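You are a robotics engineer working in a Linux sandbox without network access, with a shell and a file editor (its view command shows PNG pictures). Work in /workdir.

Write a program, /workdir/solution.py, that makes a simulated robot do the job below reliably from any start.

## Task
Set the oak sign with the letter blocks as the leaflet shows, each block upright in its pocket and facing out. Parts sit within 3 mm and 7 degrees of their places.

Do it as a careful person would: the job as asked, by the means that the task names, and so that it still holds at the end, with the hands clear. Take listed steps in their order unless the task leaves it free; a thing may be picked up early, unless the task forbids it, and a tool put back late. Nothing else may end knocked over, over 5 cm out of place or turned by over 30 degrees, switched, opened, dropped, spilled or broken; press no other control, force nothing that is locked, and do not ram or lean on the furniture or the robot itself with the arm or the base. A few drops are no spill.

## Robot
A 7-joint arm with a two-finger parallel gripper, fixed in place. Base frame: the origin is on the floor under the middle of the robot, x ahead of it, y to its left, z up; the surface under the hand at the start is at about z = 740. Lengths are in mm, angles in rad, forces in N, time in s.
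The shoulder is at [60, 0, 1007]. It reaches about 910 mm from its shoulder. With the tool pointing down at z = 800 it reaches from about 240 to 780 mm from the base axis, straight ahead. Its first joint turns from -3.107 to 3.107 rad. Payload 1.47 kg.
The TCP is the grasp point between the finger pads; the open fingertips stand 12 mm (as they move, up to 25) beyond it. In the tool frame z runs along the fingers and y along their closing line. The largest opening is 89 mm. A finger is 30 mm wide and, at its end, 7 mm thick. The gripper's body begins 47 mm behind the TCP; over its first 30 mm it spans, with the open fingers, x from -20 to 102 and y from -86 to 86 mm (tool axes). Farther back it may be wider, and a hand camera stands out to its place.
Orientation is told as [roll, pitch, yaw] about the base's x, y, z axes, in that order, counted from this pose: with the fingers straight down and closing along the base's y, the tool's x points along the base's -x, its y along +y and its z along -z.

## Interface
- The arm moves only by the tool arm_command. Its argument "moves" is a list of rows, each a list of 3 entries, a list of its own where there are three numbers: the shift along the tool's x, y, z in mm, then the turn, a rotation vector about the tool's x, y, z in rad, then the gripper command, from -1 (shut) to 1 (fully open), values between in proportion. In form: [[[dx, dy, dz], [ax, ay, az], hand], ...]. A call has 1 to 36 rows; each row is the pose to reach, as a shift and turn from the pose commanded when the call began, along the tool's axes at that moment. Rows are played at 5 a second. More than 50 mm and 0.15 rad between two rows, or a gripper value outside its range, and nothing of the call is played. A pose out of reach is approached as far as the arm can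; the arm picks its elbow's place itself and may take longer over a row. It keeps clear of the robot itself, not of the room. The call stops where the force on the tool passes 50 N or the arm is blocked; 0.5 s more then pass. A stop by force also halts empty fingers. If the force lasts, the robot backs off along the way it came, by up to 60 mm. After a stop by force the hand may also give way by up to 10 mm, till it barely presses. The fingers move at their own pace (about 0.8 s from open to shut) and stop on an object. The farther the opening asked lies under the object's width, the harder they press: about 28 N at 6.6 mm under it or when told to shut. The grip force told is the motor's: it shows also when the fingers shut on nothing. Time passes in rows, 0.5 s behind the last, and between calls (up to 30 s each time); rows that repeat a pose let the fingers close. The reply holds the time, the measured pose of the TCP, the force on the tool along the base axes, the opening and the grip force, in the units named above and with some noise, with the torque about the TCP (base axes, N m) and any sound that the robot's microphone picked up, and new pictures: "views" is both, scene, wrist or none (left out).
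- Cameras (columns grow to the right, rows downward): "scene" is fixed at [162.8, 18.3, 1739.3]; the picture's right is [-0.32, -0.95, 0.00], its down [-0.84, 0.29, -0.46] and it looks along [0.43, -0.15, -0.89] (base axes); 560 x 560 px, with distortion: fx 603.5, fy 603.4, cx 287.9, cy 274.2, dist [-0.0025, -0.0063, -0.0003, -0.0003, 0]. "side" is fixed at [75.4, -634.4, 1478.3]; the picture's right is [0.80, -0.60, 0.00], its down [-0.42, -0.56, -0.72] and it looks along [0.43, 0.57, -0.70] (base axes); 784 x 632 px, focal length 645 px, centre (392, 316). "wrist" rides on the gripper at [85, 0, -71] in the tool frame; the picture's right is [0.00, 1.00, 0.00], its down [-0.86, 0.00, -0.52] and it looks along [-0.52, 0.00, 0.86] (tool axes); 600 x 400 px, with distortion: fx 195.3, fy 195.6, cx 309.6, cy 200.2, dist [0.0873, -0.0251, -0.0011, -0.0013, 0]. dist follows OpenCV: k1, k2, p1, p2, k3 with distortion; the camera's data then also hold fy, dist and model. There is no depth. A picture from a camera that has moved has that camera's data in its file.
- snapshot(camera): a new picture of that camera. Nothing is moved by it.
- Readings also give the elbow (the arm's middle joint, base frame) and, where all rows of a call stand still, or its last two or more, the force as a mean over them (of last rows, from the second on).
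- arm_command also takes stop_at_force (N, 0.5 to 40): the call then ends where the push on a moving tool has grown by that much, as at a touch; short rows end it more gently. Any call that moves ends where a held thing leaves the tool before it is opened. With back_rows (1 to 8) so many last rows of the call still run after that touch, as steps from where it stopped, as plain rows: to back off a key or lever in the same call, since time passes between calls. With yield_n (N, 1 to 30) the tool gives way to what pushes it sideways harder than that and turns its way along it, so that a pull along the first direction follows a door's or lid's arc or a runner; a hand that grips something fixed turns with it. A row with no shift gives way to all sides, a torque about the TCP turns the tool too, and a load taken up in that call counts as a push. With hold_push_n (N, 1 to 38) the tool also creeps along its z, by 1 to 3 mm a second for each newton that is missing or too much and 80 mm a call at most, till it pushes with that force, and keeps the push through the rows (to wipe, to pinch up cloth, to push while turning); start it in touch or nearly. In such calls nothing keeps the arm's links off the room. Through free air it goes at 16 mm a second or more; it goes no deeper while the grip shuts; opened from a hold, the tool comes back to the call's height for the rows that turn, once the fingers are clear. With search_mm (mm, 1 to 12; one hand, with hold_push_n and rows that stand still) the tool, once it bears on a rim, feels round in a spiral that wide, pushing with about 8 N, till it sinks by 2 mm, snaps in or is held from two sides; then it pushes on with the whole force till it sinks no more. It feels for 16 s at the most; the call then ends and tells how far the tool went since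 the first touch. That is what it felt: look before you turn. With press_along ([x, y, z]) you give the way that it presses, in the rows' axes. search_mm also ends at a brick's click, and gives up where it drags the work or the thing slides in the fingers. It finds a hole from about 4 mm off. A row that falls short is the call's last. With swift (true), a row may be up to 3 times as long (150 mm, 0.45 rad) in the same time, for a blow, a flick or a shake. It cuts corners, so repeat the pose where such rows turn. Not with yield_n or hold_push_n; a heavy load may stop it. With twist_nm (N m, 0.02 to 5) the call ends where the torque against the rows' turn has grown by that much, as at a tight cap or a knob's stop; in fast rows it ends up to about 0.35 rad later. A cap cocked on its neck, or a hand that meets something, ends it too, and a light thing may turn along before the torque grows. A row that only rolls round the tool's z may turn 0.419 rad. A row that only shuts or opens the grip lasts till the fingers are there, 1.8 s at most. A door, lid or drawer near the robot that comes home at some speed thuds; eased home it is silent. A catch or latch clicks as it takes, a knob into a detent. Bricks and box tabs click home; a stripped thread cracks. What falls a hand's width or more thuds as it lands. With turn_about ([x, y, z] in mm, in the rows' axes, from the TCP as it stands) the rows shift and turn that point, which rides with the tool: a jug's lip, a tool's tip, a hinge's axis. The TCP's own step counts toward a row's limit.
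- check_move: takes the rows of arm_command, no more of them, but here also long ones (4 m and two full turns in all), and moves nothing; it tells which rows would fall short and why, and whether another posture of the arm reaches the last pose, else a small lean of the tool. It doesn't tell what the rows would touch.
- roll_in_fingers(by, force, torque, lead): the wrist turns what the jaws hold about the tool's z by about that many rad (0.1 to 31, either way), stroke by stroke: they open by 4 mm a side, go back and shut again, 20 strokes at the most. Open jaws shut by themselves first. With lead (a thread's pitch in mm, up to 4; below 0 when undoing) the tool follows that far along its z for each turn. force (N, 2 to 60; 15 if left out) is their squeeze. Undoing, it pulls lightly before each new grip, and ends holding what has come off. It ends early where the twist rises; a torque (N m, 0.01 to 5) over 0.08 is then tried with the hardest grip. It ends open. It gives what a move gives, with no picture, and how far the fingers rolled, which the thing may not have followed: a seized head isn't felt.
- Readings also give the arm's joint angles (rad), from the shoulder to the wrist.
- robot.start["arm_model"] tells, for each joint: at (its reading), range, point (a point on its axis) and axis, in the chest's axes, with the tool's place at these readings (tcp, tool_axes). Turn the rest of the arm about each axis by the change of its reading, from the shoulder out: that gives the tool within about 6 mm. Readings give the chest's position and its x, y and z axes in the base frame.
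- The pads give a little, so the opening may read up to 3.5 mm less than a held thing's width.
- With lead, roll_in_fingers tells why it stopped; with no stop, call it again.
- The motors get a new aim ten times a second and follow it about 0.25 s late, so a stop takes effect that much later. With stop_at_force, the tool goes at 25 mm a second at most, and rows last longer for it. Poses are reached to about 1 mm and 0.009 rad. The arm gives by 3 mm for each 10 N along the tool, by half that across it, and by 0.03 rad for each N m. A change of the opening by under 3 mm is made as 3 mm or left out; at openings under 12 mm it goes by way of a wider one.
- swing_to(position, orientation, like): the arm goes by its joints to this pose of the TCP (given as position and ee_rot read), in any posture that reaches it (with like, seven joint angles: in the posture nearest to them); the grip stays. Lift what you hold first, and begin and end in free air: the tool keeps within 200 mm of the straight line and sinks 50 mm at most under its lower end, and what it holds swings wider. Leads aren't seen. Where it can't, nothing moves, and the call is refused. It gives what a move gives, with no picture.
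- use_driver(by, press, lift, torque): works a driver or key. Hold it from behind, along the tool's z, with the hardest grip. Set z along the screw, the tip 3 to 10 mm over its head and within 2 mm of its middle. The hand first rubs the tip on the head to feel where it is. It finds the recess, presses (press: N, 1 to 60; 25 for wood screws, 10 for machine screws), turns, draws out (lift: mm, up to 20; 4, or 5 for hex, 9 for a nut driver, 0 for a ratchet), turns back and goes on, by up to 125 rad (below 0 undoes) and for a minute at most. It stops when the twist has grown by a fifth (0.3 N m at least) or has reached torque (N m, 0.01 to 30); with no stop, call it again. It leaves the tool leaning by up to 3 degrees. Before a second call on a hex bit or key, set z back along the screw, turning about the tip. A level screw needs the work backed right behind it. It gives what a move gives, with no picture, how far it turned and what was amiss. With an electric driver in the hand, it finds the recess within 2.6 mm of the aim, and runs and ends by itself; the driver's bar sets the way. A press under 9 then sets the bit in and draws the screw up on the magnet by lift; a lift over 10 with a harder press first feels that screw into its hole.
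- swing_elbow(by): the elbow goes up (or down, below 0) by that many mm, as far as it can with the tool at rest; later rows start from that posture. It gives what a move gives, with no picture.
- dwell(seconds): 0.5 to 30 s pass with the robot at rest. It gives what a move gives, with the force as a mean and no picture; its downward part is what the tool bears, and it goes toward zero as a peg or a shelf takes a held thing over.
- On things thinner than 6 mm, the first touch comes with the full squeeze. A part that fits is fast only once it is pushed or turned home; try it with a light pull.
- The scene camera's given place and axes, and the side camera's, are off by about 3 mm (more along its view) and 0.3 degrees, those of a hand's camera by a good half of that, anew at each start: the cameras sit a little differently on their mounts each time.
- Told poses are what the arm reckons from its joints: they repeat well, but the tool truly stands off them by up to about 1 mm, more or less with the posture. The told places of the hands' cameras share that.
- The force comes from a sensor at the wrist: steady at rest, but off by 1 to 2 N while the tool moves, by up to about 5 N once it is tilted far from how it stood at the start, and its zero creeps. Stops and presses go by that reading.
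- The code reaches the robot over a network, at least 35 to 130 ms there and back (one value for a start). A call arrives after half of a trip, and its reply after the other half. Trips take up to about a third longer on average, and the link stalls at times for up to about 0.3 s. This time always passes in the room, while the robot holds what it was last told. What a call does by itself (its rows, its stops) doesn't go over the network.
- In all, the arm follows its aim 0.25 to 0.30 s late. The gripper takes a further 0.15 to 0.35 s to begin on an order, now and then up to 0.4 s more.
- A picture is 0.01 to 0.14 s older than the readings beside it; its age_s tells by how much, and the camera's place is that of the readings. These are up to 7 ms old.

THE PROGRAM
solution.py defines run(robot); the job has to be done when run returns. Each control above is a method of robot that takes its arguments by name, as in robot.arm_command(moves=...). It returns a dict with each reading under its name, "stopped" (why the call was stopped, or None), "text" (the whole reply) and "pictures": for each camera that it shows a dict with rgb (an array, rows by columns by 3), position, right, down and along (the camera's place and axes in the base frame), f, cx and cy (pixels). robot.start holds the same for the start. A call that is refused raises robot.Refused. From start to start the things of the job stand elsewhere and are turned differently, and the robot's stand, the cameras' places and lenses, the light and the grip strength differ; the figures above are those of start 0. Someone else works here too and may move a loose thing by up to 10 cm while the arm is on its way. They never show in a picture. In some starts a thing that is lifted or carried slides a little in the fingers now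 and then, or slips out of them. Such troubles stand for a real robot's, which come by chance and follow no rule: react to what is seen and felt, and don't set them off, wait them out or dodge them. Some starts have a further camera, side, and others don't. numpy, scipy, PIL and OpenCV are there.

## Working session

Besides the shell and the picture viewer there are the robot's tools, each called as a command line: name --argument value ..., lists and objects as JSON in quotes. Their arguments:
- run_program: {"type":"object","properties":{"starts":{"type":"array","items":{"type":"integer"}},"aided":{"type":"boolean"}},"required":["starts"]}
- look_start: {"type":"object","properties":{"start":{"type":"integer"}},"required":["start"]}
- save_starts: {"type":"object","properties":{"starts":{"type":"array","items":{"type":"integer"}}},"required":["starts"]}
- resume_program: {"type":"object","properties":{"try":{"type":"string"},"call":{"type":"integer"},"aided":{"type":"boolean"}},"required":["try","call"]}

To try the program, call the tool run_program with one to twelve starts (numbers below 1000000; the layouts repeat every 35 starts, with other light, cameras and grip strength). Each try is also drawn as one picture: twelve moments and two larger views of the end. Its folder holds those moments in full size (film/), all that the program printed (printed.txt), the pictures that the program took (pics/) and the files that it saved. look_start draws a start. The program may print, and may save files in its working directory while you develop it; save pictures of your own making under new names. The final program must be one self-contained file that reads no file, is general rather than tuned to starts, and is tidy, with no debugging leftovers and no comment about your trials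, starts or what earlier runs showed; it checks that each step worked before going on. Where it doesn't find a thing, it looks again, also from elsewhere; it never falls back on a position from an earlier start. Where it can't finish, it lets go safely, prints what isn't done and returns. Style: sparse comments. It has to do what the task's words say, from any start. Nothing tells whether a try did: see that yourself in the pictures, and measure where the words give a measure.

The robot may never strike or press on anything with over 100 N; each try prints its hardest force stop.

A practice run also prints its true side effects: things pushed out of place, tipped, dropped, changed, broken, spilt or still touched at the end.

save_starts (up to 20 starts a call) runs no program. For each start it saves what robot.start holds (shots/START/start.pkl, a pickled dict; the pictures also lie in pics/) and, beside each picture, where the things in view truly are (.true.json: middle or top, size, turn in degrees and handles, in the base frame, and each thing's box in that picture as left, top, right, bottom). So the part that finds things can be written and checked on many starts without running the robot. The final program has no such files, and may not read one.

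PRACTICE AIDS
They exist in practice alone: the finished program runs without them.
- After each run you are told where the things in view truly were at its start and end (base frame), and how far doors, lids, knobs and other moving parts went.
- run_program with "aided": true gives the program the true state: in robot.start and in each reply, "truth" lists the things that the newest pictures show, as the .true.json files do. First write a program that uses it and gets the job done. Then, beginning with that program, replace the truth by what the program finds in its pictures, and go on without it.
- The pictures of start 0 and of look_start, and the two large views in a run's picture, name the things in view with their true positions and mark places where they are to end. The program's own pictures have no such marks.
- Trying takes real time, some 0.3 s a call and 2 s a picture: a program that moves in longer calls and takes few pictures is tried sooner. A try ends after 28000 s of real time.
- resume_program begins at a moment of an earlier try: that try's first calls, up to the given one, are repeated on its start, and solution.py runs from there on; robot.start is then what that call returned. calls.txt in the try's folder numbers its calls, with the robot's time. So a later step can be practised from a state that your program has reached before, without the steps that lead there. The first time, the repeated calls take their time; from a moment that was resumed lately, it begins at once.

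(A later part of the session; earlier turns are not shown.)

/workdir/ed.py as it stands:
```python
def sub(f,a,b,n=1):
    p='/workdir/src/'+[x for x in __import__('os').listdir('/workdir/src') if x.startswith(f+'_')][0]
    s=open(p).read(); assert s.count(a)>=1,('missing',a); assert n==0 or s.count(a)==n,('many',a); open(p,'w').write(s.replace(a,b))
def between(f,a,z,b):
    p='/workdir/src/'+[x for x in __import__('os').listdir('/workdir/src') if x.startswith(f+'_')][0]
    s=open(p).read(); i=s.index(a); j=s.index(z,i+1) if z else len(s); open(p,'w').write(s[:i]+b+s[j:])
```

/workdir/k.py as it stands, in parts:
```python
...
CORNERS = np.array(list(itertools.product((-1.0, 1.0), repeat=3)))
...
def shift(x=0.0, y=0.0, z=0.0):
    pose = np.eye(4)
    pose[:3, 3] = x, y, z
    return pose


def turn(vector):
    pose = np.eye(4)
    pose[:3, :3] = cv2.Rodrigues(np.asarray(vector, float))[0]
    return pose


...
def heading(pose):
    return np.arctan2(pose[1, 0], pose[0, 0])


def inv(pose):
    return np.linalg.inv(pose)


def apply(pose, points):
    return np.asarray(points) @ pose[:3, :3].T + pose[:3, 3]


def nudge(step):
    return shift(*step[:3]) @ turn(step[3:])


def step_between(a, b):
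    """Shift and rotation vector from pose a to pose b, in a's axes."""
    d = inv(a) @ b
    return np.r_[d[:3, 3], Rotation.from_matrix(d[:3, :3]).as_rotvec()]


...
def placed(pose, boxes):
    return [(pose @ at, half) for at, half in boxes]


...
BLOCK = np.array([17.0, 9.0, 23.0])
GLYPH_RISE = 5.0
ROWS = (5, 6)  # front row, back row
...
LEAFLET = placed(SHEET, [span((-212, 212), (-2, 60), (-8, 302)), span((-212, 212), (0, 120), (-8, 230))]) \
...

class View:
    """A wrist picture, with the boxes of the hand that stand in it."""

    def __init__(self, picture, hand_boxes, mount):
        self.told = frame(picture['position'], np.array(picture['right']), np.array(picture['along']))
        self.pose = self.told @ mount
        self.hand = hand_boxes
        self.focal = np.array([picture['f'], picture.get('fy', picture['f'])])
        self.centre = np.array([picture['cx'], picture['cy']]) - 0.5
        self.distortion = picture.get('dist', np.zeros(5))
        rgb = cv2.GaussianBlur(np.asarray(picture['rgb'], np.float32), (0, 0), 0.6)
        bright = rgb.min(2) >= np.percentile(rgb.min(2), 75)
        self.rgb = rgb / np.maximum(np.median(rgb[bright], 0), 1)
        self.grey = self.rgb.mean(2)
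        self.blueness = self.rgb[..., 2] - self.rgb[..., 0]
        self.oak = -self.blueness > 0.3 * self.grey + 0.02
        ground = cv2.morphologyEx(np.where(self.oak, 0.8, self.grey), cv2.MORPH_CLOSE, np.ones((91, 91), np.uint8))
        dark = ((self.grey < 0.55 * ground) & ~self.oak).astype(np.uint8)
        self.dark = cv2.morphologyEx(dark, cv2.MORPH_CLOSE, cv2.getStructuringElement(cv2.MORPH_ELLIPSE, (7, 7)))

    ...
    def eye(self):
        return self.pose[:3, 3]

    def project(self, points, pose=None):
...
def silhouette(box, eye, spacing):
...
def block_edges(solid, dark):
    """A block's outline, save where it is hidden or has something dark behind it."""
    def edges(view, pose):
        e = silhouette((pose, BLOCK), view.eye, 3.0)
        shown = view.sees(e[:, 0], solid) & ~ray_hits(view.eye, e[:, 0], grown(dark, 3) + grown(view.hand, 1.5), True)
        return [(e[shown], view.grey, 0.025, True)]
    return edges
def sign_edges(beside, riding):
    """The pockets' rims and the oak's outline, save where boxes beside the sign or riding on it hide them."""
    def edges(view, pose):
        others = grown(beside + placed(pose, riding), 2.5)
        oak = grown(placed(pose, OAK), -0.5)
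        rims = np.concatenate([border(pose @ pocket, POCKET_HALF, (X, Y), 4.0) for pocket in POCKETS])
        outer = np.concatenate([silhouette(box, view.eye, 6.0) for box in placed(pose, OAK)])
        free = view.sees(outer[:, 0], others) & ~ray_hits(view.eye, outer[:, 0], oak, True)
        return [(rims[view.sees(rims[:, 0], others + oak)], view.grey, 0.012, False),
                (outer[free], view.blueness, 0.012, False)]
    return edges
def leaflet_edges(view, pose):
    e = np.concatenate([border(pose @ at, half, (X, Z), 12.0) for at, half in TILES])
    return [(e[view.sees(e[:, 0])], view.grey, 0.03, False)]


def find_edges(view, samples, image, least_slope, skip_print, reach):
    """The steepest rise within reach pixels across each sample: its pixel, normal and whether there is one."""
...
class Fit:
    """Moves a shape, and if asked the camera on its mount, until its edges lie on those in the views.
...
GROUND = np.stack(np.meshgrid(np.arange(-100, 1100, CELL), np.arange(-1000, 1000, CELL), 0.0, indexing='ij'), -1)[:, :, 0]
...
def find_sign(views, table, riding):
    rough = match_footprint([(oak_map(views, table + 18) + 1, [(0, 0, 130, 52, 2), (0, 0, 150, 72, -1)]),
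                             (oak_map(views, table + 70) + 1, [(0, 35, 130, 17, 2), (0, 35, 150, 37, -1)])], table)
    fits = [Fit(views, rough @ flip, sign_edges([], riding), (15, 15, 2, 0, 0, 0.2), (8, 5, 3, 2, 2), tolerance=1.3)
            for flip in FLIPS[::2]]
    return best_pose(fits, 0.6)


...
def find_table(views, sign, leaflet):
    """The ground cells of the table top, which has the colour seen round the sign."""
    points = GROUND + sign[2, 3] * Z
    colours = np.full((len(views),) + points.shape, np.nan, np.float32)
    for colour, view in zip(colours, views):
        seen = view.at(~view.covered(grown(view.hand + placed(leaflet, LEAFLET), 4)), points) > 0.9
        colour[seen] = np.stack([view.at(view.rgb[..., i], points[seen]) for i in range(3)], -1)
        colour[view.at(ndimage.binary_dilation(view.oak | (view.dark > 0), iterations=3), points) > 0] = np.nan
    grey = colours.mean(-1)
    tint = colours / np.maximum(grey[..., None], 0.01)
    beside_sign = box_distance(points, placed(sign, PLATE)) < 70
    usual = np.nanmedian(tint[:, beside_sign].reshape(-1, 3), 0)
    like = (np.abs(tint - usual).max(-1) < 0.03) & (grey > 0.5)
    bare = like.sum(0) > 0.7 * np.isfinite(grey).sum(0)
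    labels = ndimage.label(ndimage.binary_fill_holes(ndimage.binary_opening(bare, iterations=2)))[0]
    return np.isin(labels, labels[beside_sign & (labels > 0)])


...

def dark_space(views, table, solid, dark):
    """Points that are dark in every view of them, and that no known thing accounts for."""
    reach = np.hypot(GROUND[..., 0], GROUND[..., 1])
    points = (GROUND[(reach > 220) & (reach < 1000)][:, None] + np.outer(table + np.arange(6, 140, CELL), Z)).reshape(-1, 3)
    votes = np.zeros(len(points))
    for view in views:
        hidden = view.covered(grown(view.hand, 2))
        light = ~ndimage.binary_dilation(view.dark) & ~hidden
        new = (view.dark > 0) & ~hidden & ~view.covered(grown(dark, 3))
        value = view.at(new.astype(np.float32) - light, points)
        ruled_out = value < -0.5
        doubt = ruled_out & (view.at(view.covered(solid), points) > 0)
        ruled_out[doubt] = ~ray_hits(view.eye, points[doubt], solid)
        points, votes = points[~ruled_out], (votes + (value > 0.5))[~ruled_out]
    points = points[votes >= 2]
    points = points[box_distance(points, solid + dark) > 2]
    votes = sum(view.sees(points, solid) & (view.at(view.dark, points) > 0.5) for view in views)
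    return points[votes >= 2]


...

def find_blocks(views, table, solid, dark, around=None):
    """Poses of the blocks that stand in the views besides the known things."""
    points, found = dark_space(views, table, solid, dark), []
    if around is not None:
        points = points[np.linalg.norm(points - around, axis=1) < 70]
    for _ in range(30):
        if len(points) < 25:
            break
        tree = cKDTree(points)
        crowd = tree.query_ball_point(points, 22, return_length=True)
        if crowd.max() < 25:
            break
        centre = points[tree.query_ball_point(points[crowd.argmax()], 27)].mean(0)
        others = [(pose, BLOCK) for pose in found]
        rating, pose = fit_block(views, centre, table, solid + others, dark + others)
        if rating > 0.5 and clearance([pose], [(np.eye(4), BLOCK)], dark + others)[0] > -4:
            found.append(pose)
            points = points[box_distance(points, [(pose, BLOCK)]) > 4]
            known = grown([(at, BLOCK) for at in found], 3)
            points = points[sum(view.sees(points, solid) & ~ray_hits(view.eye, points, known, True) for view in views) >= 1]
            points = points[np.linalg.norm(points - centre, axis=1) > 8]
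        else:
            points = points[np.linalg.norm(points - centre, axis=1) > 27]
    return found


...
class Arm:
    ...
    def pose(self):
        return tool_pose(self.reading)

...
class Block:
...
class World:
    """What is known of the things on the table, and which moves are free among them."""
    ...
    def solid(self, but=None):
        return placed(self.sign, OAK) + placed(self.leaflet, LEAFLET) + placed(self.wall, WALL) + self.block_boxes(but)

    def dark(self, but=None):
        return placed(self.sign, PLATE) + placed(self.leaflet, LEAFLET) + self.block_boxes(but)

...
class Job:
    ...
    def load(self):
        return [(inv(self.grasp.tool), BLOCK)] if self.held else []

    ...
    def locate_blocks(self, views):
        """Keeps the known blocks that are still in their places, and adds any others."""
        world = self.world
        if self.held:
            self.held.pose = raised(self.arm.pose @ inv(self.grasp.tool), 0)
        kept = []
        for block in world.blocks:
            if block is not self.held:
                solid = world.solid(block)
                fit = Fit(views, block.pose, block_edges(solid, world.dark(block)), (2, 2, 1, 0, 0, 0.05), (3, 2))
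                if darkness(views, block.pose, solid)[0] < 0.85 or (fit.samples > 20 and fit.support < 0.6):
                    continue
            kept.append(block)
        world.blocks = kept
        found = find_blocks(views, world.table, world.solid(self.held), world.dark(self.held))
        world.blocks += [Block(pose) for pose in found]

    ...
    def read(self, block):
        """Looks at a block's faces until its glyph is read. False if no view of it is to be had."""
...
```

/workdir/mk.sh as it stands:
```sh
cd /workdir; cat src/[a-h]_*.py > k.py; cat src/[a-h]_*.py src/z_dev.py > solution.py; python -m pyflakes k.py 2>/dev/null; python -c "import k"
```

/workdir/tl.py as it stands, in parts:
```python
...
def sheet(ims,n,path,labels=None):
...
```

```bash
cd /workdir; head -c 6000 runs/007_start0/log.txt; tail -1 runs/007_start0/log.txt; du -sh runs/007_start0; df -h . | tail -1
```

```text
  19 c16   fit find_sign [4, 5, 6] sup 0.74 3025 [-2.74 -0.97  2.3   0.    0.   -0.62] ERR [  0.9  -1.3 -34.7] 0 t0
  19 c16   fit find_sign [4, 5, 6] sup 0.27 2997 [ 0.18 -0.91 -6.14  0.    0.   -0.81] ERR [  2.9  -3.8 -43.1] -180 t0
  53 c37   fit calibrate [8, 9, 10] sup 0.93 4448 [-1.97 -0.35 -1.7   0.    0.   -0.41] ERR [  0.5   0.7 -36.4] -0 t0
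  53 c37 mount [-1.38 -0.94  1.99 -0.12 -0.15  0.12] (593.5 -75.3 740.6 y-89.0 z1.00)
  60 c42   fit read_leaflet [11] sup 1.00 220 [-1.72  0.7  -2.52  0.05  0.16  0.45] ERR [243.7 -41.9 -35.7] 3 t0
  60 c42 blocks 12 (578.4 237.1 763.1 y132.7 z1.00) (389.7 -445.3 762.8 y117.7 z1.00) (690.1 -154.1 763.4 y-2.9 z1.00) (543.1 -252.0 763.1 y25.9 z1.00) (608.2 108.2 763.4 y-18.2 z1.00) (445.9 20.5 763.4 y113.0 z1.00) (644.2 236.0 762.9 y51.9 z1.00) (617.3 -259.4 763.4 y128.9 z1.00) (578.3 -312.3 763.2 y130.3 z1.00) (492.3 -331.5 763.2 y108.0 z1.00) (471.8 -54.2 763.6 y95.8 z1.00) (162.7 -145.5 749.7 y-179.2 z0.00)
  97 c49   fit refine [12] sup 1.00 64 [-0.82  2.5  -1.15  0.    0.    5.42] ERR [-0.2 -2.7 -0.7] 180 t0
 114 c56   fit refine [13] sup 1.00 44 [ 1.39  5.69 -0.17  0.    0.    0.15] ERR [ 0.9  3.1 -0.9] -0 t0
 114 c56 read True (691.9 -150.9 762.1 y2.7 z1.00) N 0.98 0.86 0.73
 128 c62   fit refine [14] sup 1.00 52 [ 0.01  1.9  -1.14  0.    0.    3.2 ] ERR [-1.2 -1.6 -0.7] -180 t0
 141 c68   fit refine [15] sup 0.81 27 [ 2.48 -0.13 -0.06  0.    0.   18.55] ERR [ 0.3 -3.5 -0.8] 19 t0
 141 c68 read False (617.3 -262.5 762.2 y-29.3 z1.00) 
 145 c73   fit refine [16] sup 0.93 44 [ 0.9   1.93 -0.75  0.    0.    2.46] ERR [ 0.1  2.1 -0.6] 0 t0
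 145 c73 read True (543.1 -249.9 762.4 y28.3 z1.00) , 0.98 0.62 0.38
 157 c79   fit refine [17] sup 1.00 61 [-0.27  2.7  -1.46  0.    0.    0.61] ERR [-1.6 -1.2 -1.3] -0 t0
 157 c79 read True (576.4 -314.2 761.7 y130.9 z1.00) F 0.99 0.98 0.74
 172 c85   fit refine [18] sup 0.91 47 [ -1.81   5.21  -0.68   0.     0.   -19.39] ERR [ 1.3  1.9 -1.5] -1 t0
 172 c85 read True (618.3 -257.1 761.5 y-48.7 z1.00) E 0.99 0.79 0.79
 183 c91   fit refine [19] sup 1.00 64 [-0.63  3.02 -0.94  0.    0.    0.01] ERR [-2.4 -1.1 -0.7] -0 t0
 183 c91 read True (489.6 -333.1 762.3 y108.0 z1.00) 0 0.99 0.89 0.78
 189 c96   fit refine [20] sup 1.00 64 [-0.4   2.19 -0.6   0.    0.    2.91] ERR [-2.  -1.6 -0.8] 180 t0
 201 c102   fit refine [21] sup 1.00 61 [-0.36  5.61  0.06  0.    0.    0.41] ERR [ 2.6  1.5 -0.7] 0 t0
 201 c102 read True (392.6 -443.5 762.3 y-59.0 z1.00) M 0.99 0.86 0.68
 207 c107   fit refine [22] sup 0.27 64 [-0.84 -0.07 29.6  -0.    1.02 -0.  ] ERR [-284.6 -136.   -13.3] -116 t0
 250 c144   fit find_sign [27, 28, 29] sup 0.96 3029 [ 0.03 -1.66  0.3   0.    0.   -1.05] ERR [  0.3   0.9 -36.1] -0 t0
 250 c144   fit find_sign [27, 28, 29] sup 0.33 3002 [-0.31  1.35  2.55  0.    0.   -1.26] ERR [  0.7   0.6 -33.8] 180 t0
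 250 c144   fit locate_blocks [27, 28, 29] sup 0.90 448 [ 0.24  0.09  0.47  0.    0.   -2.18] ERR [0.2 0.2 0.6] 1 t0
 250 c144   fit locate_blocks [27, 28, 29] sup 0.91 419 [-0.09 -3.54  0.36  0.    0.   -4.63] ERR [-0.4 -0.2 -0.4] -5 t0
 250 c144   fit locate_blocks [27, 28, 29] sup 0.84 271 [-2.17 -2.49  0.56  0.    0.   -2.8 ] ERR [-1.1  0.5 -0.3] -3 t0
 250 c144   fit locate_blocks [27, 28, 29] sup 0.90 436 [-1.06 -1.65  0.11  0.    0.   -1.03] ERR [-0.1  0.2 -0.5] -1 t0
 250 c144   fit locate_blocks [27, 28, 29] sup 0.91 429 [-0.35  0.12  0.58  0.    0.   -0.56] ERR [-0.1  0.4  1. ] -3 t0
 250 c144   fit locate_blocks [27, 28, 29] sup 0.97 268 [ 0.47 -0.09 -0.02  0.    0.   -0.27] ERR [-0.2  0.9  0.4] -3 t0
 250 c144   fit locate_blocks [27, 28, 29] sup 0.88 418 [-0.35  0.25  0.44  0.    0.    0.87] ERR [-0.2  0.8  0.4] -176 t0
 250 c144   fit locate_blocks [27, 28, 29] sup 0.89 403 [ 0.62 -2.3   0.81  0.    0.   -2.17] ERR [-0.  -0.1 -0.7] -3 t0
 250 c144   fit locate_blocks [27, 28, 29] sup 0.90 433 [ 0.5  -2.44  0.7   0.    0.   -1.47] ERR [-0.   0.8 -0.6] -2 t0
 250 c144   fit locate_blocks [27, 28, 29] sup 0.94 441 [ 0.7  -2.62  0.16  0.    0.   -1.06] ERR [-0.1  0.4 -0.6] -1 t0
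 250 c144   fit locate_blocks [27, 28, 29] sup 0.96 348 [ 0.27 -0.12  0.36  0.    0.    0.75] ERR [-1.1  1.   1. ] -3 t0
 250 c144   fit locate_blocks [27, 28, 29] sup 0.63 57 [-0.09 -0.13 -0.02  0.   -0.28  0.  ] ERR [-310.4  -90.6  -13.2] -99 t0
 250 c144 blocks 12 (578.4 237.1 763.1 y132.7 z1.00) (608.2 108.2 763.4 y-18.2 z1.00) (445.9 20.5 763.4 y113.0 z1.00) (644.2 236.0 762.9 y51.9 z1.00) (471.8 -54.2 763.6 y95.8 z1.00) (162.7 -145.5 749.7 y0.8 z0.00) (389.6 -445.0 762.8 y116.3 z1.00) (689.6 -153.5 763.6 y-2.8 z1.00) (617.2 -259.6 763.6 y-50.8 z1.00) (491.9 -331.4 763.1 y108.0 z1.00)
 281 c149   fit refine [30] sup 1.00 64 [-0.91  2.4  -1.05  0.    0.    3.56] ERR [-1.9 -1.3 -0.7] 1 t0
 281 c149 read True (444.1 18.7 762.3 y116.5 z1.00) F 0.99 0.99 0.73
 293 c155   fit refine [31] sup 1.00 40 [-1.04  2.95 -0.86  0.    0.    4.05] ERR [ 1.6  2.1 -0.3] 180 t0
 304 c161   fit refine [32] sup 1.00 64 [-1.49  5.81 -0.92  0.    0.    0.13] ERR [-3.9 -0.4 -1.2] -0 t0
 304 c161 read True (469.1 -55.4 761.8 y100.0 z1.00) 4 0.98 0.70 0.67
 314 c167   fit refine [33] sup 1.00 59 [-0.4   3.05 -0.96  0.    0.    1.5 ] ERR [ 0.8  3.2 -0.5] -1 t0
 314 c167 read True (608.8 111.2 762.5 y-16.7 z1.00) 3 0.98 0.66 0.64
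 320 c172   fit refine [34] sup 1.00 64 [ 0.58  2.97 -0.75  0.    0.   -2.52] ERR [ 3.   1.6 -0.7] -180 t0
 333 c178   fit refine [35] sup 1.00 64 [-0.06  5.7  -0.89  0.    0.   -0.04] ERR [-1.3 -2.1 -1.6] 0 t0
 333 c178 read True (576.7 234.9 761.4 y130.1 z1.00) U 0.99 0.92 0.76
 341 c183   fit refine [36] sup 1.00 56 [ 0.5   3.08 -0.75  0.    0.   -2.7 ] ERR [ 2.3 -1.3 -0.8] 0 t0
 341 c183 read True (646.3 233.7 762.2 y-130.8 z1.00) I 1.00 0.62 0.62
 348 c188   fit refine [37] sup 1.00 64 [-1.39  3.08 -1.34  0.    0.    5.46] ERR [-0.2 -2.6 -0.8] 180 t0
 365 c195   fit refine [38] sup 1.00 44 [ 1.05  5.58 -0.24  0.    0.    0.06] ERR [ 0.6  3.  -1. ] -0 t0
 365 c195 read True (691.6 -151.0 762.0 y2.7 z1.00) 872 c473 END cpu 121.24
53M	runs/007_start0
/dev/vda        252G  1.8G   80G   3% /
```

```bash
cd /workdir && cat > lg.py <<'EOF'
from k import *
import pickle,glob
from tl import sheet
def rd(n,s=None):
    d=glob.glob('/workdir/runs/%03d_start%s'%(n,'*' if s is None else s))[0]
    return pickle.load(open(d+'/log.pkl','rb'))['log']
def pic(e):
    p=dict(e['pic']); p['rgb']=cv2.imdecode(p['rgb'],1); return p
def vw(e,mount=None): return View(pic(e),e['hand'],e['mount'] if mount is None else mount)
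def T(t): return shift(*t['centre'])@turn(Z*np.radians(t['yaw']))
def draw(im,v,box,c,z=1,o=(0,0)):
    at,h=box
    for a in CORNERS:
        for i in range(3):
            if a[i]<0:
                b=a.copy(); b[i]=1
                u=(v.project(apply(at,np.linspace(a,b,6)*h))-o+0.5)*z-0.5
                cv2.polylines(im,[np.rint(u*16).astype(np.int32)],False,c,1,cv2.LINE_AA,4)
def crop(e,v,p,r=50,z=4,boxes=()):
    u=np.rint(v.project(p)).astype(int)-r
    im=cv2.resize(cv2.getRectSubPix(pic(e)['rgb'],(2*r+1,2*r+1),tuple(map(float,u+r))),None,fx=z,fy=z,interpolation=cv2.INTER_CUBIC)
    for b in boxes: draw(im,v,b,(0,255,0),z,u)
    return im
def gam(im,g=0.6): return (255*(im/255.)**g).astype(np.uint8)
def wd(e):
    w=World(None); w.sign,w.leaflet,w.wall,w.table=e['sign'],e['leaflet'],e['wall'],e['table']
    for p,k,h in e['blocks']:
        b=Block(p); b.pocket=k; b.held=h; w.blocks.append(b)
    return w
np.set_printoptions(precision=2,suppress=True,linewidth=200)
EOF
cat > t6.py <<'EOF'
from lg import *
from scipy.optimize import least_squares
L=rd(7); M=L[-1]['mount']; V=[vw(e,M) for e in L[:45]]
th=[T(t) for t in __import__('tl').load(0)[1] if 'block' in t['name']]
w=wd(L[12]); w.blocks=[Block(p) for p in th]
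R=[]
for b in w.blocks:
    ed=block_edges(w.solid(b),w.dark(b)); ms=[]
    for v in V:
        for s,*q in ed(v,b.pose):
            if len(s):
                px,n,ok=find_edges(v,s,*q,3); ms.append((v,apply(inv(b.pose),s[ok,0]),px[ok],n[ok]))
    def f(x):
        at=b.pose@nudge([*x[:3],0,0,x[3]/50])
        return np.concatenate([((v.project(apply(at,p*(1+x[4:7]/BLOCK)))-px)*n).sum(1)+x[7] for v,p,px,n in ms])
    r=least_squares(f,np.zeros(8),loss='cauchy',f_scale=.4); print(r.x,np.median(abs(r.fun)).round(2))
ims=[gam(crop(L[i],V[i],p[:3,3],45,6,[(p,BLOCK)])) for i in (17,19,20) for p in [min(th,key=lambda p:np.linalg.norm(p[:3,3]-apply(V[i].pose,135*Z)))]]
sheet(ims,3,'v/a.png')
EOF
python t6.py
```

```text
[ 0.31 -0.    0.76 -1.55 -0.13  0.36 -0.48 -0.56] 0.27
[-0.36 -0.16  1.34  0.76 -0.66 -0.37 -0.77 -0.18] 0.22
[ 0.03  0.08  1.02  0.26 -0.57 -0.09 -0.62 -0.3 ] 0.24
[ 0.27 -0.23  0.68 -0.03 -0.19 -0.21 -0.59 -0.35] 0.22
[-0.29 -0.48  1.55  0.32 -0.24 -0.3  -0.34 -0.39] 0.19
[-0.42  0.19  1.   -0.6  -0.31 -0.12 -0.29 -0.5 ] 0.22
[-0.43  0.48  1.3  -0.61 -0.42 -0.26 -0.19 -0.37] 0.23
[-0.17  0.07  0.66  0.16 -0.52 -0.48 -0.15 -0.24] 0.23
[ 0.77  0.77  1.21 -0.27 -0.37 -0.23 -0.62 -0.3 ] 0.25
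[-0.13 -0.06  0.74  0.28 -0.37 -0.25 -0.43 -0.27] 0.19
[ 0.38 -0.13  0.68 -0.52 -0.16 -0.29 -0.36 -0.37] 0.22
```

View /workdir/v/a.png

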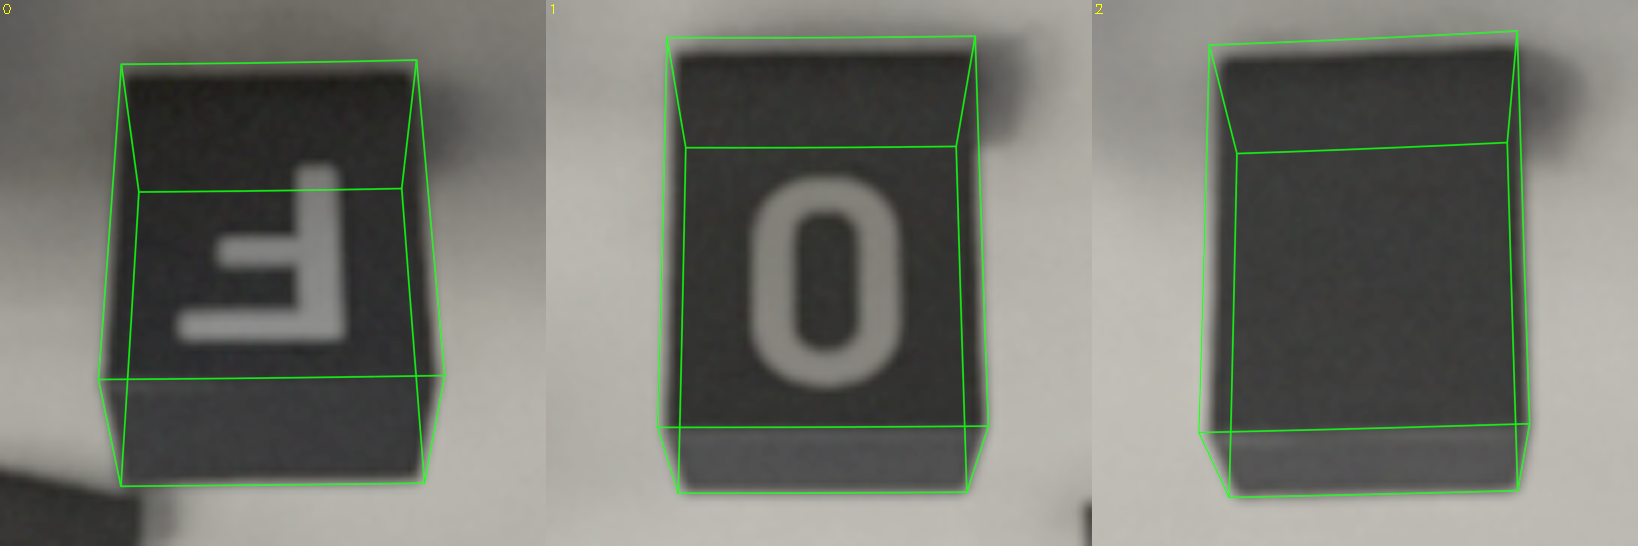

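```bash
cd /workdir && python - <<'EOF'
s=open('t6.py').read()
s=s.replace("R=[]","for v,e in zip(V,L): g=(pic(e)['rgb'].astype(np.float32).mean(2)/255)**2.2; g/=np.percentile(g,87); v.grey=cv2.GaussianBlur(g,(0,0),.6)")
s=s[:s.index('ims=')]
exec(s)
EOF
```

```text
[ 0.33 -0.12  0.58 -1.6  -0.04  0.4  -0.25 -0.21] 0.27
[-0.31 -0.18  1.27  0.82 -0.62 -0.38 -0.62  0.22] 0.19
[ 0.05  0.08  0.98  0.38 -0.5  -0.03 -0.52  0.01] 0.19
[ 0.26 -0.21  0.61 -0.08 -0.18 -0.27 -0.47  0.07] 0.21
[-0.23 -0.51  1.52  0.13 -0.24 -0.29 -0.29 -0.  ] 0.17
[-0.41  0.14  0.92 -0.71 -0.24 -0.1  -0.19 -0.15] 0.21
[-0.48  0.51  1.24 -0.19 -0.24 -0.22 -0.07 -0.03] 0.17
[-0.21  0.11  0.58  0.42 -0.4  -0.55 -0.09  0.12] 0.2
[ 0.82  0.75  1.16 -0.4  -0.45 -0.38 -0.58  0.15] 0.21
[-0.13 -0.05  0.64  0.3  -0.31 -0.26 -0.35  0.12] 0.2
[ 0.38 -0.14  0.58 -0.42 -0.14 -0.35 -0.29  0.05] 0.2
```

```bash
cd /workdir && python - <<'EOF'
from ed import *
between('d',"        rgb = cv2.GaussianBlur(np.asarray(picture['rgb']","        ground = cv2","""        linear = cv2.GaussianBlur(np.asarray(picture['rgb'], np.float32) ** GAMMA, (0, 0), 0.6)
        bright = linear.min(2) >= np.percentile(linear.min(2), 75)
        linear /= np.maximum(np.median(linear[bright], 0), 1)
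        self.light = linear.mean(2)
        self.blueness = linear[..., 2] - linear[..., 0]
        self.rgb = linear ** (1 / GAMMA)
        self.grey = self.rgb.mean(2)
        self.oak = self.rgb[..., 0] - self.rgb[..., 2] > 0.3 * self.grey + 0.02
""")
sub('d','class View:','GAMMA = 2.2\n\n\nclass View:')
sub('d','silhouette((pose, BLOCK), view.eye, 3.0)','silhouette((pose, BLOCK - ROUNDING), view.eye, 3.0)')
sub('d','view.grey, 0.025, True','view.light, 0.012, True')
sub('d','view.grey, 0.012, False','view.light, 0.006, False')
sub('d','view.blueness, 0.012, False','view.blueness, 0.008, False')
sub('d','view.grey, 0.03, False','view.light, 0.03, False')
sub('b','GLYPH_RISE','ROUNDING = 0.3\nGLYPH_RISE')
EOF
sh mk.sh; cat > t7.py <<'EOF'
from lg import *
import sys
from scipy.optimize import least_squares
L=rd(int(sys.argv[1]),sys.argv[2]); V=[vw(e,np.eye(4)) for e in L[:11]]
S=find_sign(V[:7],740,[])
F=Fit(V,S,sign_edges([],[]),(15, 15, 1.5, 0, 0, 0.2), (8, 5, 3, 2, 2), mount=np.eye(4)); S=F.pose; M=F.mount
print(F.support,S[:3,3],np.degrees(heading(S)),step_between(np.eye(4),M)*[1,1,1,57,57,57])
ms=[]
for v in V:
    for kind,(s,*q) in enumerate(sign_edges([],[])(v,S)):
        if len(s):
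            px,n,ok=find_edges(v,s,*q,2); ms.append((v,kind,apply(inv(S),s[ok,0]),s[ok,2]@S[:3,:3],px[ok],n[ok]))
def f(x):
    at=S@nudge([*x[:3],0,0,x[3]/57]); m=M@nudge(x[4:10]*[1,1,1,.017,.017,.017]); out=[]
    for v,kind,p,r,px,n in ms:
        if kind==0: p=p+r*[x[10],x[11],0]+(p[:,1:2]>0)*[0,x[15],x[16]]+(p[:,1:2]<0)*[0,x[17],x[18]]+p*[x[19]/39,0,0]
        else: p=p+r*x[12:15]
        out.append(((v.project(apply(at,p),v.told@m)-px)*n).sum(1))
    return np.concatenate(out+[x*.1])
r=least_squares(f,np.zeros(20),loss='cauchy',f_scale=.4); print(r.x[:4],r.x[4:10],'pocket',r.x[10:12],'oak',r.x[12:15],'rows',r.x[15:],np.median(abs(r.fun)).round(2))
EOF
python t7.py 7 0
```

```text
0.8583951449763992 [593.41 -75.22 741.13] -89.03017992813682 [-1.47 -0.75  1.98 -0.1  -0.12  0.13]
[-0.1   0.26  3.4   0.01] [-0.02  0.    0.01  0.01 -0.02 -0.01] pocket [-0.16  0.19] oak [-0.21  0.55 -3.29] rows [-0.31 -3.62 -0.26 -3.61  0.05] 0.21
```

```bash
cd /workdir && python - <<'EOF'
from ed import *
sub('e','''    return np.isin(labels, labels[beside_sign & (labels > 0)])
''','''    cells = np.isin(labels, labels[beside_sign & (labels > 0)]) | beside_sign
    return cv2.fillConvexPoly(np.zeros(cells.shape, np.uint8), cv2.convexHull(cv2.findNonZero(cells.astype(np.uint8))), 1) > 0
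''')
sub('e','''def dark_space(views, table, solid, dark):''','''def dark_space(views, cells, table, solid, dark):''')
sub('e','''    reach = np.hypot(GROUND[..., 0], GROUND[..., 1])
    points = (GROUND[(reach > 220) & (reach < 1000)][:, None]''','''    points = (GROUND[cells][:, None]''')
sub('e','''def find_blocks(views, table, solid, dark, around=None):
    """Poses of the blocks that stand in the views besides the known things."""
    points, found = dark_space(views, table, solid, dark), []
    if around is not None:
        points = points[np.linalg.norm(points - around, axis=1) < 70]
''','''def find_blocks(views, cells, table, solid, dark):
    """Poses of the blocks that stand over some ground cells, besides the known things."""
    points, found = dark_space(views, cells, table, solid, dark), []
''')
sub('h','find_blocks(views, world.table,','find_blocks(views, world.table_cells, world.table,')
EOF
sh mk.sh
```

```text
(no output)
```

run_program --starts '[0]' --aided true

```text
start 0: the program ran to its end; ended at 4929 s after 3904 calls; force stops 0; side effects: none; picture: runs/008_start0/film.png
truly, at the start (base frame, mm): oak sign base middle [593.0, -76.0, 777.0], turned -89.0 degrees; letter block middle [390.0, -445.0, 763.0], turned -59.0 degrees; letter block middle [578.0, 237.0, 763.0], turned 130.0 degrees; letter block middle [446.0, 20.0, 763.0], turned 116.0 degrees; letter block middle [578.0, -313.0, 763.0], turned 131.0 degrees; letter block middle [644.0, 235.0, 763.0], turned -131.0 degrees; letter block middle [691.0, -154.0, 763.0], turned 3.0 degrees; letter block middle [608.0, 108.0, 763.0], turned -16.0 degrees; letter block middle [543.0, -252.0, 763.0], turned 28.0 degrees; letter block middle [473.0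, -55.0, 763.0], turned 100.0 degrees; letter block middle [492.0, -332.0, 763.0], turned 108.0 degrees; letter block middle [617.0, -259.0, 763.0], turned -48.0 degrees
truly, at the end (base frame, mm): oak sign base middle [593.0, -76.0, 777.0], turned -89.0 degrees; letter block middle [390.0, -445.0, 763.0], turned -59.0 degrees; letter block middle [578.0, 237.0, 763.0], turned 130.0 degrees; letter block middle [446.0, 20.0, 763.0], turned 116.0 degrees; letter block middle [578.0, -313.0, 763.0], turned 131.0 degrees; letter block middle [644.0, 235.0, 763.0], turned -131.0 degrees; letter block middle [691.0, -154.0, 763.0], turned 3.0 degrees; letter block middle [558.0, 1.0, 783.0], turned -89.0 degrees; letter block middle [249.0, -479.0, 763.0], turned -33.0 degrees; letter block middle [473.0, -55.0, 763.0], turned 100.0 degrees; letter block middle [492.0, -332.0, 763.0], turned 108.0 degrees; letter block middle [617.0, -259.0, 763.0], turned -48.0 degrees
Empty: [0, 1, 2, 3, 4, 5, 6, 7, 8, 9, 10]
```

```bash
cd /workdir; grep -v "fit locate_b" runs/008_start0/log.txt | sed -n '/PICK/,$p' | cut -c1-220| head -90; tail -1 runs/008_start0/log.txt
```

```text
 246 c140 PICK 3 (607.7 108.2 763.7 y-16.4 z1.00) w 18.00 32.00 cost 0.35 tilt 10.00 [-1.22 -0.   20.89]
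 254 c145   fit refine [29] sup 1.00 62 [-0.67  0.23  0.37  0.    0.    0.04] ERR [-0.9  0.6  1.1] -0 t0
 257 c147   fit refine [30] sup 0.92 51 [-0.06 -0.04  0.22  0.    0.   -0.02] ERR [-0.9  0.6  1.3] -0 t0
 260 c150 SET 0
 267 c155   fit set_in [32] sup 0.83 201 [ 0.13  0.02 -0.17  0.    0.    0.  ] ERR [  0.9   0.6 -37.2] 0 t0
 270 c158   stopped arm_command stopped in row 9: the force on the tool changed by as much as was aske [0.  0.1 0.6]
 275 c161   set done True
 275 c161 read False (898.6 -341.3 757.0 y174.4 z0.00) 
 275 c161 PICK , (543.4 -256.5 762.3 y-152.9 z-1.00) w 18.00 32.00 cost 0.20 tilt 0.00 [ -0.   0. -21.]
 285 c166   fit refine [35] sup 0.76 62 [-1.71  3.68 -0.49 -0.    0.   -1.39] ERR [ 0.3 -0.4 -0.3] -180 t0
 288 c168   fit refine [36] sup 0.81 62 [-0.62 -0.13 -0.7   0.    0.    0.24] ERR [ 0.9 -0.2  0.4] -180 t0
 292 c171 PARK (245.0 -415.0 763.0 y149.0 z-1.00)
 298 c177   stopped arm_command stopped in row 15: the force on the tool changed by as much as was ask [0.1 0.1 0.2]
 304 c180   fit refine [39] sup 0.94 62 [-0.05 -0.4  -0.66 -0.    0.   -0.54] ERR [ 0.  -0.6  0.6] -179 t0
 304 c180 read False (898.6 -341.3 757.0 y174.4 z0.00) 
 304 c180 PICK , (245.0 -415.6 763.6 y149.6 z-1.00) w 18.00 32.00 cost 0.20 tilt 0.00 [ -0.   0. -21.]
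 318 c186   fit refine [40] sup 1.00 62 [ 1.7   0.69 -0.16  0.    0.    0.06] ERR [-1.1  0.8  0.8] -179 t0
 321 c188   fit refine [41] sup 0.90 62 [ 0.03 -0.07 -0.03  0.   -0.    0.27] ERR [-1.2  0.8  0.8] -180 t0
 324 c191 PARK (245.0 -415.0 763.0 y149.0 z-1.00)
 327 c197   stopped arm_command stopped in row 15: the force on the tool changed by as much as was ask [-0.1 -0.1  0.1]
 334 c200   fit refine [44] sup 1.00 62 [-0.51  0.34 -0.26 -0.    0.   -0.4 ] ERR [-0.6  1.1  0.2] -180 t0
 334 c200 read False (898.6 -341.3 757.0 y174.4 z0.00) 
 334 c200 PICK , (245.4 -414.9 763.2 y149.5 z-1.00) w 18.00 32.00 cost 0.20 tilt 0.00 [ -0.   0. -21.]
 340 c205   fit refine [45] sup 1.00 62 [-0.04 -0.19 -0.28 -0.    0.   -0.02] ERR [-0.6  1.   0.5] -180 t0
 342 c207   fit refine [46] sup 0.94 62 [-0.04  0.06 -0.22  0.    0.    0.17] ERR [-0.6  1.   0.7] -180 t0
 346 c210 PARK (245.0 -415.0 763.0 y149.0 z-1.00)
 349 c216   stopped arm_command stopped in row 14: the force on the tool changed by as much as was ask [ 0.  -0.1  0.3]
 355 c219   fit refine [49] sup 1.00 62 [-0.48  0.39 -0.38 -0.    0.   -0.41] ERR [-0.5 -0.1  0.3] -180 t0
 355 c219 read False (898.6 -341.3 757.0 y174.4 z0.00) 
 355 c219 PICK , (245.5 -415.1 763.3 y149.5 z-1.00) w 18.00 32.00 cost 0.20 tilt 0.00 [ -0.  -0. -21.]
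 361 c224   fit refine [50] sup 1.00 62 [ 0.23 -0.14 -0.26  0.   -0.    0.07] ERR [-0.8 -0.1  0.6] -180 t0
 364 c226   fit refine [51] sup 0.95 62 [ 0.31  0.29 -0.21  0.   -0.    0.06] ERR [-0.9  0.3  0.8] -180 t0
 367 c229 PARK (245.0 -415.0 763.0 y149.0 z-1.00)
 370 c235   stopped arm_command stopped in row 15: the force on the tool changed by as much as was ask [ 0.  -0.1  0. ]
 376 c238   fit refine [54] sup 1.00 62 [-0.49  0.28 -0.51 -0.    0.   -0.41] ERR [ 0.2 -0.2  0.5] -180 t0
 376 c238 read False (898.6 -341.3 757.0 y174.4 z0.00) 
 376 c238 PICK , (246.2 -415.2 763.5 y149.5 z-1.00) w 18.00 32.00 cost 0.20 tilt 0.00 [ -0.   0. -21.]
 383 c243   fit refine [55] sup 1.00 62 [ 0.92 -0.08 -0.11 -0.    0.   -0.  ] ERR [-0.6  0.2  0.6] -180 t0
 386 c245   fit refine [56] sup 0.98 62 [ 0.66  0.08  0.21  0.   -0.    0.15] ERR [-1.2  0.6  0.4] -180 t0
 388 c248 PARK (245.0 -415.0 763.0 y149.0 z-1.00)
 392 c254   stopped arm_command stopped in row 15: the force on the tool changed by as much as was ask [0.  0.  0.1]
 398 c257   fit refine [59] sup 1.00 62 [-0.7   0.48 -0.37 -0.    0.   -0.34] ERR [-0.2  0.6  0.3] -180 t0
 398 c257 read False (898.6 -341.3 757.0 y174.4 z0.00) 
 398 c257 PICK , (245.8 -415.4 763.3 y149.4 z-1.00) w 18.00 32.00 cost 0.20 tilt 0.00 [ -0.  -0. -21.]
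 412 c263   fit refine [60] sup 0.94 62 [-1.8  -0.41 -0.46 -0.    0.   -0.2 ] ERR [ 1.1 -0.7  0.8] -179 t0
 415 c265   fit refine [61] sup 0.87 62 [-0.71  0.13 -0.2  -0.    0.   -0.03] ERR [ 1.8 -0.9  1. ] -179 t0
 418 c268 PARK (245.0 -415.0 763.0 y149.0 z-1.00)
 421 c274   stopped arm_command stopped in row 15: the force on the tool changed by as much as was ask [0.  0.  0.2]
 428 c277   fit refine [64] sup 0.94 62 [ 1.08  0.2  -0.59 -0.    0.   -0.1 ] ERR [ 0.  -0.4  0.5] -180 t0
 428 c277 read False (898.6 -341.3 757.0 y174.4 z0.00) 
 428 c277 PICK , (244.0 -414.4 763.5 y149.1 z-1.00) w 18.00 32.00 cost 0.20 tilt 0.00 [ -0.   0. -21.]
 434 c282   fit refine [65] sup 0.90 62 [-0.29 -0.03 -0.47 -0.    0.   -0.06] ERR [ 0.3 -0.5  1. ] -180 t0
 437 c284   fit refine [66] sup 0.85 62 [-0.96 -0.06  0.13 -0.   -0.   -0.19] ERR [ 1.1 -1.1  0.9] -180 t0
 440 c287 PARK (245.0 -415.0 763.0 y149.0 z-1.00)
 443 c293   stopped arm_command stopped in row 14: the force on the tool changed by as much as was ask [0.1 0.  0.5]
 450 c296   fit refine [69] sup 0.92 62 [ 0.8  -0.13 -0.43 -0.    0.   -0.15] ERR [0.4 0.2 0.4] -180 t0
 450 c296 read False (898.6 -341.3 757.0 y174.4 z0.00) 
 450 c296 PICK , (244.4 -414.8 763.4 y149.2 z-1.00) w 18.00 32.00 cost 0.20 tilt 0.00 [ -0.   0. -21.]
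 455 c301   fit refine [70] sup 0.97 62 [-0.15 -0.25 -0.5  -0.    0.   -0.14] ERR [ 0.4 -0.1  0.9] -180 t0
 458 c303   fit refine [71] sup 0.85 62 [-0.87  0.12  0.03  0.    0.    0.03] ERR [ 1.2 -0.5  0.8] -180 t0
 461 c306 PARK (245.0 -415.0 763.0 y149.0 z-1.00)
 464 c312   stopped arm_command stopped in row 15: the force on the tool changed by as much as was ask [ 0.2 -0.2  0.5]
 470 c315   fit refine [74] sup 0.94 62 [ 0.92  0.15 -0.45 -0.   -0.   -0.18] ERR [ 0.3 -0.4  0.4] -180 t0
 470 c315 read False (898.6 -341.3 757.0 y174.4 z0.00) 
 470 c315 PICK , (244.3 -414.4 763.4 y149.2 z-1.00) w 18.00 32.00 cost 0.20 tilt 0.00 [ -0.   0. -21.]
 477 c320   fit refine [75] sup 0.95 62 [-0.24 -0.09 -0.48  0.   -0.    0.  ] ERR [ 0.4 -0.6  0.9] -180 t0
 480 c322   fit refine [76] sup 0.85 62 [-0.45 -0.03  0.13 -0.   -0.   -0.25] ERR [ 0.8 -0.9  0.8] -180 t0
 483 c325 PARK (245.0 -415.0 763.0 y149.0 z-1.00)
 486 c331   stopped arm_command stopped in row 15: the force on the tool changed by as much as was ask [0.1 0.  0.4]
 492 c334   fit refine [79] sup 0.95 62 [ 0.6  -0.05 -0.51 -0.    0.   -0.28] ERR [ 0.6 -0.9  0.5] -180 t0
 492 c334 read False (898.6 -341.3 757.0 y174.4 z0.00) 
 492 c334 PICK , (244.6 -414.9 763.5 y149.3 z-1.00) w 18.00 32.00 cost 0.20 tilt 0.00 [ -0.   0. -21.]
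 506 c340   fit refine [80] sup 1.00 62 [ 1.56  0.47 -0.17  0.    0.    0.14] ERR [-0.5  0.3  0.6] -180 t0
 509 c342   fit refine [81] sup 0.97 62 [ 0.35 -0.06 -0.05  0.    0.    0.15] ERR [-0.8  0.4  0.7] -180 t0
 512 c345 PARK (245.0 -415.0 763.0 y149.0 z-1.00)
 515 c351   stopped arm_command stopped in row 14: the force on the tool changed by as much as was ask [ 0.1 -0.2  0.1]
 521 c354   fit refine [84] sup 1.00 62 [-0.27  0.15 -0.33  0.    0.    0.03] ERR [-0.6  1.   0.3] -180 t0
 521 c354 read False (898.6 -341.3 757.0 y174.4 z0.00) 
 521 c354 PICK , (245.4 -415.0 763.3 y149.0 z-1.00) w 18.00 32.00 cost 0.20 tilt 0.00 [ -0.   0. -21.]
 536 c360   fit refine [85] sup 0.97 62 [-1.92 -0.24 -0.39 -0.    0.   -0.19] ERR [ 1.  -0.2  0.7] -180 t0
 538 c362   fit refine [86] sup 0.84 62 [-0.69 -0.07 -0.4  -0.    0.   -0.05] ERR [ 1.5 -0.6  1.1] -180 t0
 541 c365 PARK (245.0 -415.0 763.0 y149.0 z-1.00)
 545 c371   stopped arm_command stopped in row 14: the force on the tool changed by as much as was ask [ 0.1 -0.1  0.1]
 551 c374   fit refine [89] sup 0.97 62 [ 0.84  0.16 -0.47 -0.    0.   -0.31] ERR [ 0.6 -0.6  0.4] -180 t0
 551 c374 read False (898.6 -341.3 757.0 y174.4 z0.00) 
 551 c374 PICK , (244.6 -414.6 763.4 y149.4 z-1.00) w 18.00 32.00 cost 0.20 tilt 0.00 [ -0.  -0. -21.]
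 557 c379   fit refine [90] sup 0.92 62 [ 0.07 -0.19 -0.5   0.    0.    0.03] ERR [ 0.4 -0.7  0.9] -180 t0
 560 c381   fit refine [91] sup 0.87 62 [-0.88 -0.1  -0.18 -0.   -0.   -0.05] ERR [ 1.1 -1.2  1.1] -180 t0
 563 c384 PARK (245.0 -415.0 763.0 y149.0 z-1.00)
 567 c390   stopped arm_command stopped in row 15: the force on the tool changed by as much as was ask [0.1 0.  0.7]
4929 c3904 END cpu 776.51
```

```bash
cd /workdir && sed -n '1,/PICK/p' runs/008_start0/log.txt | cut -c1-150; cat > t8.py <<'EOF'
from lg import *
L=rd(8); M=L[-1]['mount']
ims=[]
for i in (4,5,6,3):
    v=vw(L[i],M); ims.append(gam(crop(L[i],v,np.array([898.6,-341.3,757]),50,4,placed(L[20]['leaflet'],LEAFLET))))
for i in (29,30,31,32,33,34,37,38):
    e=L[i]; v=vw(e); ims.append(gam(crop(e,v,apply(e['tool'],20*Z),100,2,[e['hand'][-1]] if e['grasp'] else [])))
sheet(ims,4,'v/a.png')
EOF
python t8.py
```

```text
  18 c16   fit find_sign [4, 5, 6] sup 0.74 3020 [-2.86 -1.13  2.41  0.    0.   -0.84] ERR [  0.8  -1.2 -34.6] 0 t0
  18 c16   fit find_sign [4, 5, 6] sup 0.22 2982 [ 1.82  3.47  2.61  0.    0.   -1.09] ERR [ -1.5  -2.3 -34.4] 180 t0
  50 c37   fit calibrate [8, 9, 10] sup 0.84 4462 [-1.92  0.18 -2.45  0.    0.   -0.15] ERR [  0.9   0.7 -37. ] 0 t0
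  50 c37 mount [-1.14 -1.76  2.69 -0.16 -0.16  0.08] (593.9 -75.3 740.0 y-89.0 z1.00)
  58 c42   fit read_leaflet [11] sup 1.00 220 [-2.    0.56 -1.56  0.04  0.15  0.24] ERR [243.7 -41.5 -36. ] 3 t0
  58 c42 blocks 12 (390.1 -445.5 762.1 y121.4 z1.00) (578.4 237.0 763.4 y130.4 z1.00) (691.2 -153.8 762.6 y2.5 z1.00) (446.1 20.1 762.7 y116.5 z1.00) 
  90 c49   fit refine [12] sup 1.00 62 [0.62 0.17 0.78 0.   0.   0.12] ERR [-0.4 -0.   0.4] 180 t0
 106 c56   fit refine [13] sup 1.00 44 [-0.36  0.12 -0.07  0.    0.    0.04] ERR [-0.8  0.1  0.3] -0 t0
 106 c56 read True (690.2 -153.9 763.3 y2.7 z1.00) N 0.99 0.88 0.75
 120 c62   fit refine [14] sup 0.91 45 [ 0.05 -1.69  0.03  0.    0.   -0.51] ERR [ 1.7  0.6 -0.7] 179 t0
 133 c68   fit refine [15] sup 0.78 27 [ 2.22 -5.06 -0.21  0.    0.   16.56] ERR [-0.7 -4.4 -0.9] 16 t0
 133 c68 read False (616.3 -263.4 762.1 y-32.5 z1.00) 
 137 c73   fit refine [16] sup 0.61 44 [-1.94 -3.94 -0.28  0.    0.   -1.39] ERR [ 0.4 -4.5 -0.7] -1 t0
 137 c73 read True (543.4 -256.5 762.3 y-152.9 z-1.00) , 0.78 0.43 0.37
 149 c79   fit refine [17] sup 0.97 59 [-0.03  0.25  0.82  0.    0.   -0.17] ERR [0.2 0.1 0.2] -0 t0
 149 c79 read True (578.2 -312.9 763.2 y130.9 z1.00) F 0.99 0.99 0.75
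 160 c85   fit refine [18] sup 0.88 32 [ -2.1    4.65   0.25   0.     0.   -15.  ] ERR [ 0.   0.7 -0.6] 1 t0
 160 c85 read True (617.0 -258.3 762.4 y-47.5 z1.00) E 0.98 0.80 0.75
 170 c91   fit refine [19] sup 1.00 62 [-0.19 -0.17  1.02  0.    0.    0.09] ERR [ 0.6 -0.3  0.3] -0 t0
 170 c91 read True (492.6 -332.3 763.3 y107.9 z1.00) 0 0.99 0.89 0.79
 176 c96   fit refine [20] sup 1.00 62 [ 0.03 -0.19  1.06  0.    0.   -0.36] ERR [ 0.2 -0.4  0.2] 180 t0
 189 c102   fit refine [21] sup 0.84 62 [-0.33 -1.15  0.36  0.    0.    0.22] ERR [-1.  -0.7  0.6] 0 t0
 189 c102 read True (389.0 -445.7 763.6 y-58.8 z1.00) M 0.99 0.87 0.69
 195 c107   fit refine [22] sup 1.00 39 [-0.36  0.7   0.21  0.    0.   -0.38] ERR [-0.   1.1 -0.3] 180 t0
 207 c113   fit refine [23] sup 1.00 62 [-0.91 -0.44  0.87  0.    0.    0.21] ERR [0.6 0.2 0.5] 0 t0
 207 c113 read True (473.6 -54.8 763.5 y100.1 z1.00) 4 0.99 0.70 0.68
 212 c118   fit refine [24] sup 0.98 62 [-0.53 -0.33  0.75  0.    0.    0.06] ERR [ 0.7 -0.3  0.4] 1 t0
 212 c118 read True (446.7 19.7 763.4 y116.5 z1.00) F 1.00 0.99 0.74
 223 c124   fit refine [25] sup 1.00 56 [ 0.01 -0.42  0.26  0.    0.   -0.38] ERR [-0.3  0.2  0.7] -0 t0
 223 c124 read True (607.7 108.2 763.7 y-16.4 z1.00) 3 0.99 0.67 0.66
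 228 c129   fit refine [26] sup 0.95 62 [ 0.11  0.01 -0.02  0.    0.   -0.51] ERR [ 0.4 -0.1  0.4] 180 t0
 239 c135   fit refine [27] sup 1.00 62 [-0.7  -0.34  0.07  0.    0.    0.39] ERR [ 1.1 -0.4  0.4] 0 t0
 239 c135 read True (579.1 236.6 763.4 y130.3 z1.00) U 0.98 0.91 0.76
 246 c140   fit refine [28] sup 1.00 54 [-0.31 -0.11  0.12  0.    0.    1.47] ERR [-0.   1.   0.6] 2 t0
 246 c140 read True (644.0 236.0 763.6 y-129.4 z1.00) I 1.00 0.63 0.61
 246 c140 read False (898.6 -341.3 757.0 y174.4 z0.00) 
 246 c140 PICK 3 (607.7 108.2 763.7 y-16.4 z1.00) w 18.00 32.00 cost 0.35 tilt 10.00 [-1.22 -0.   20.89]
```

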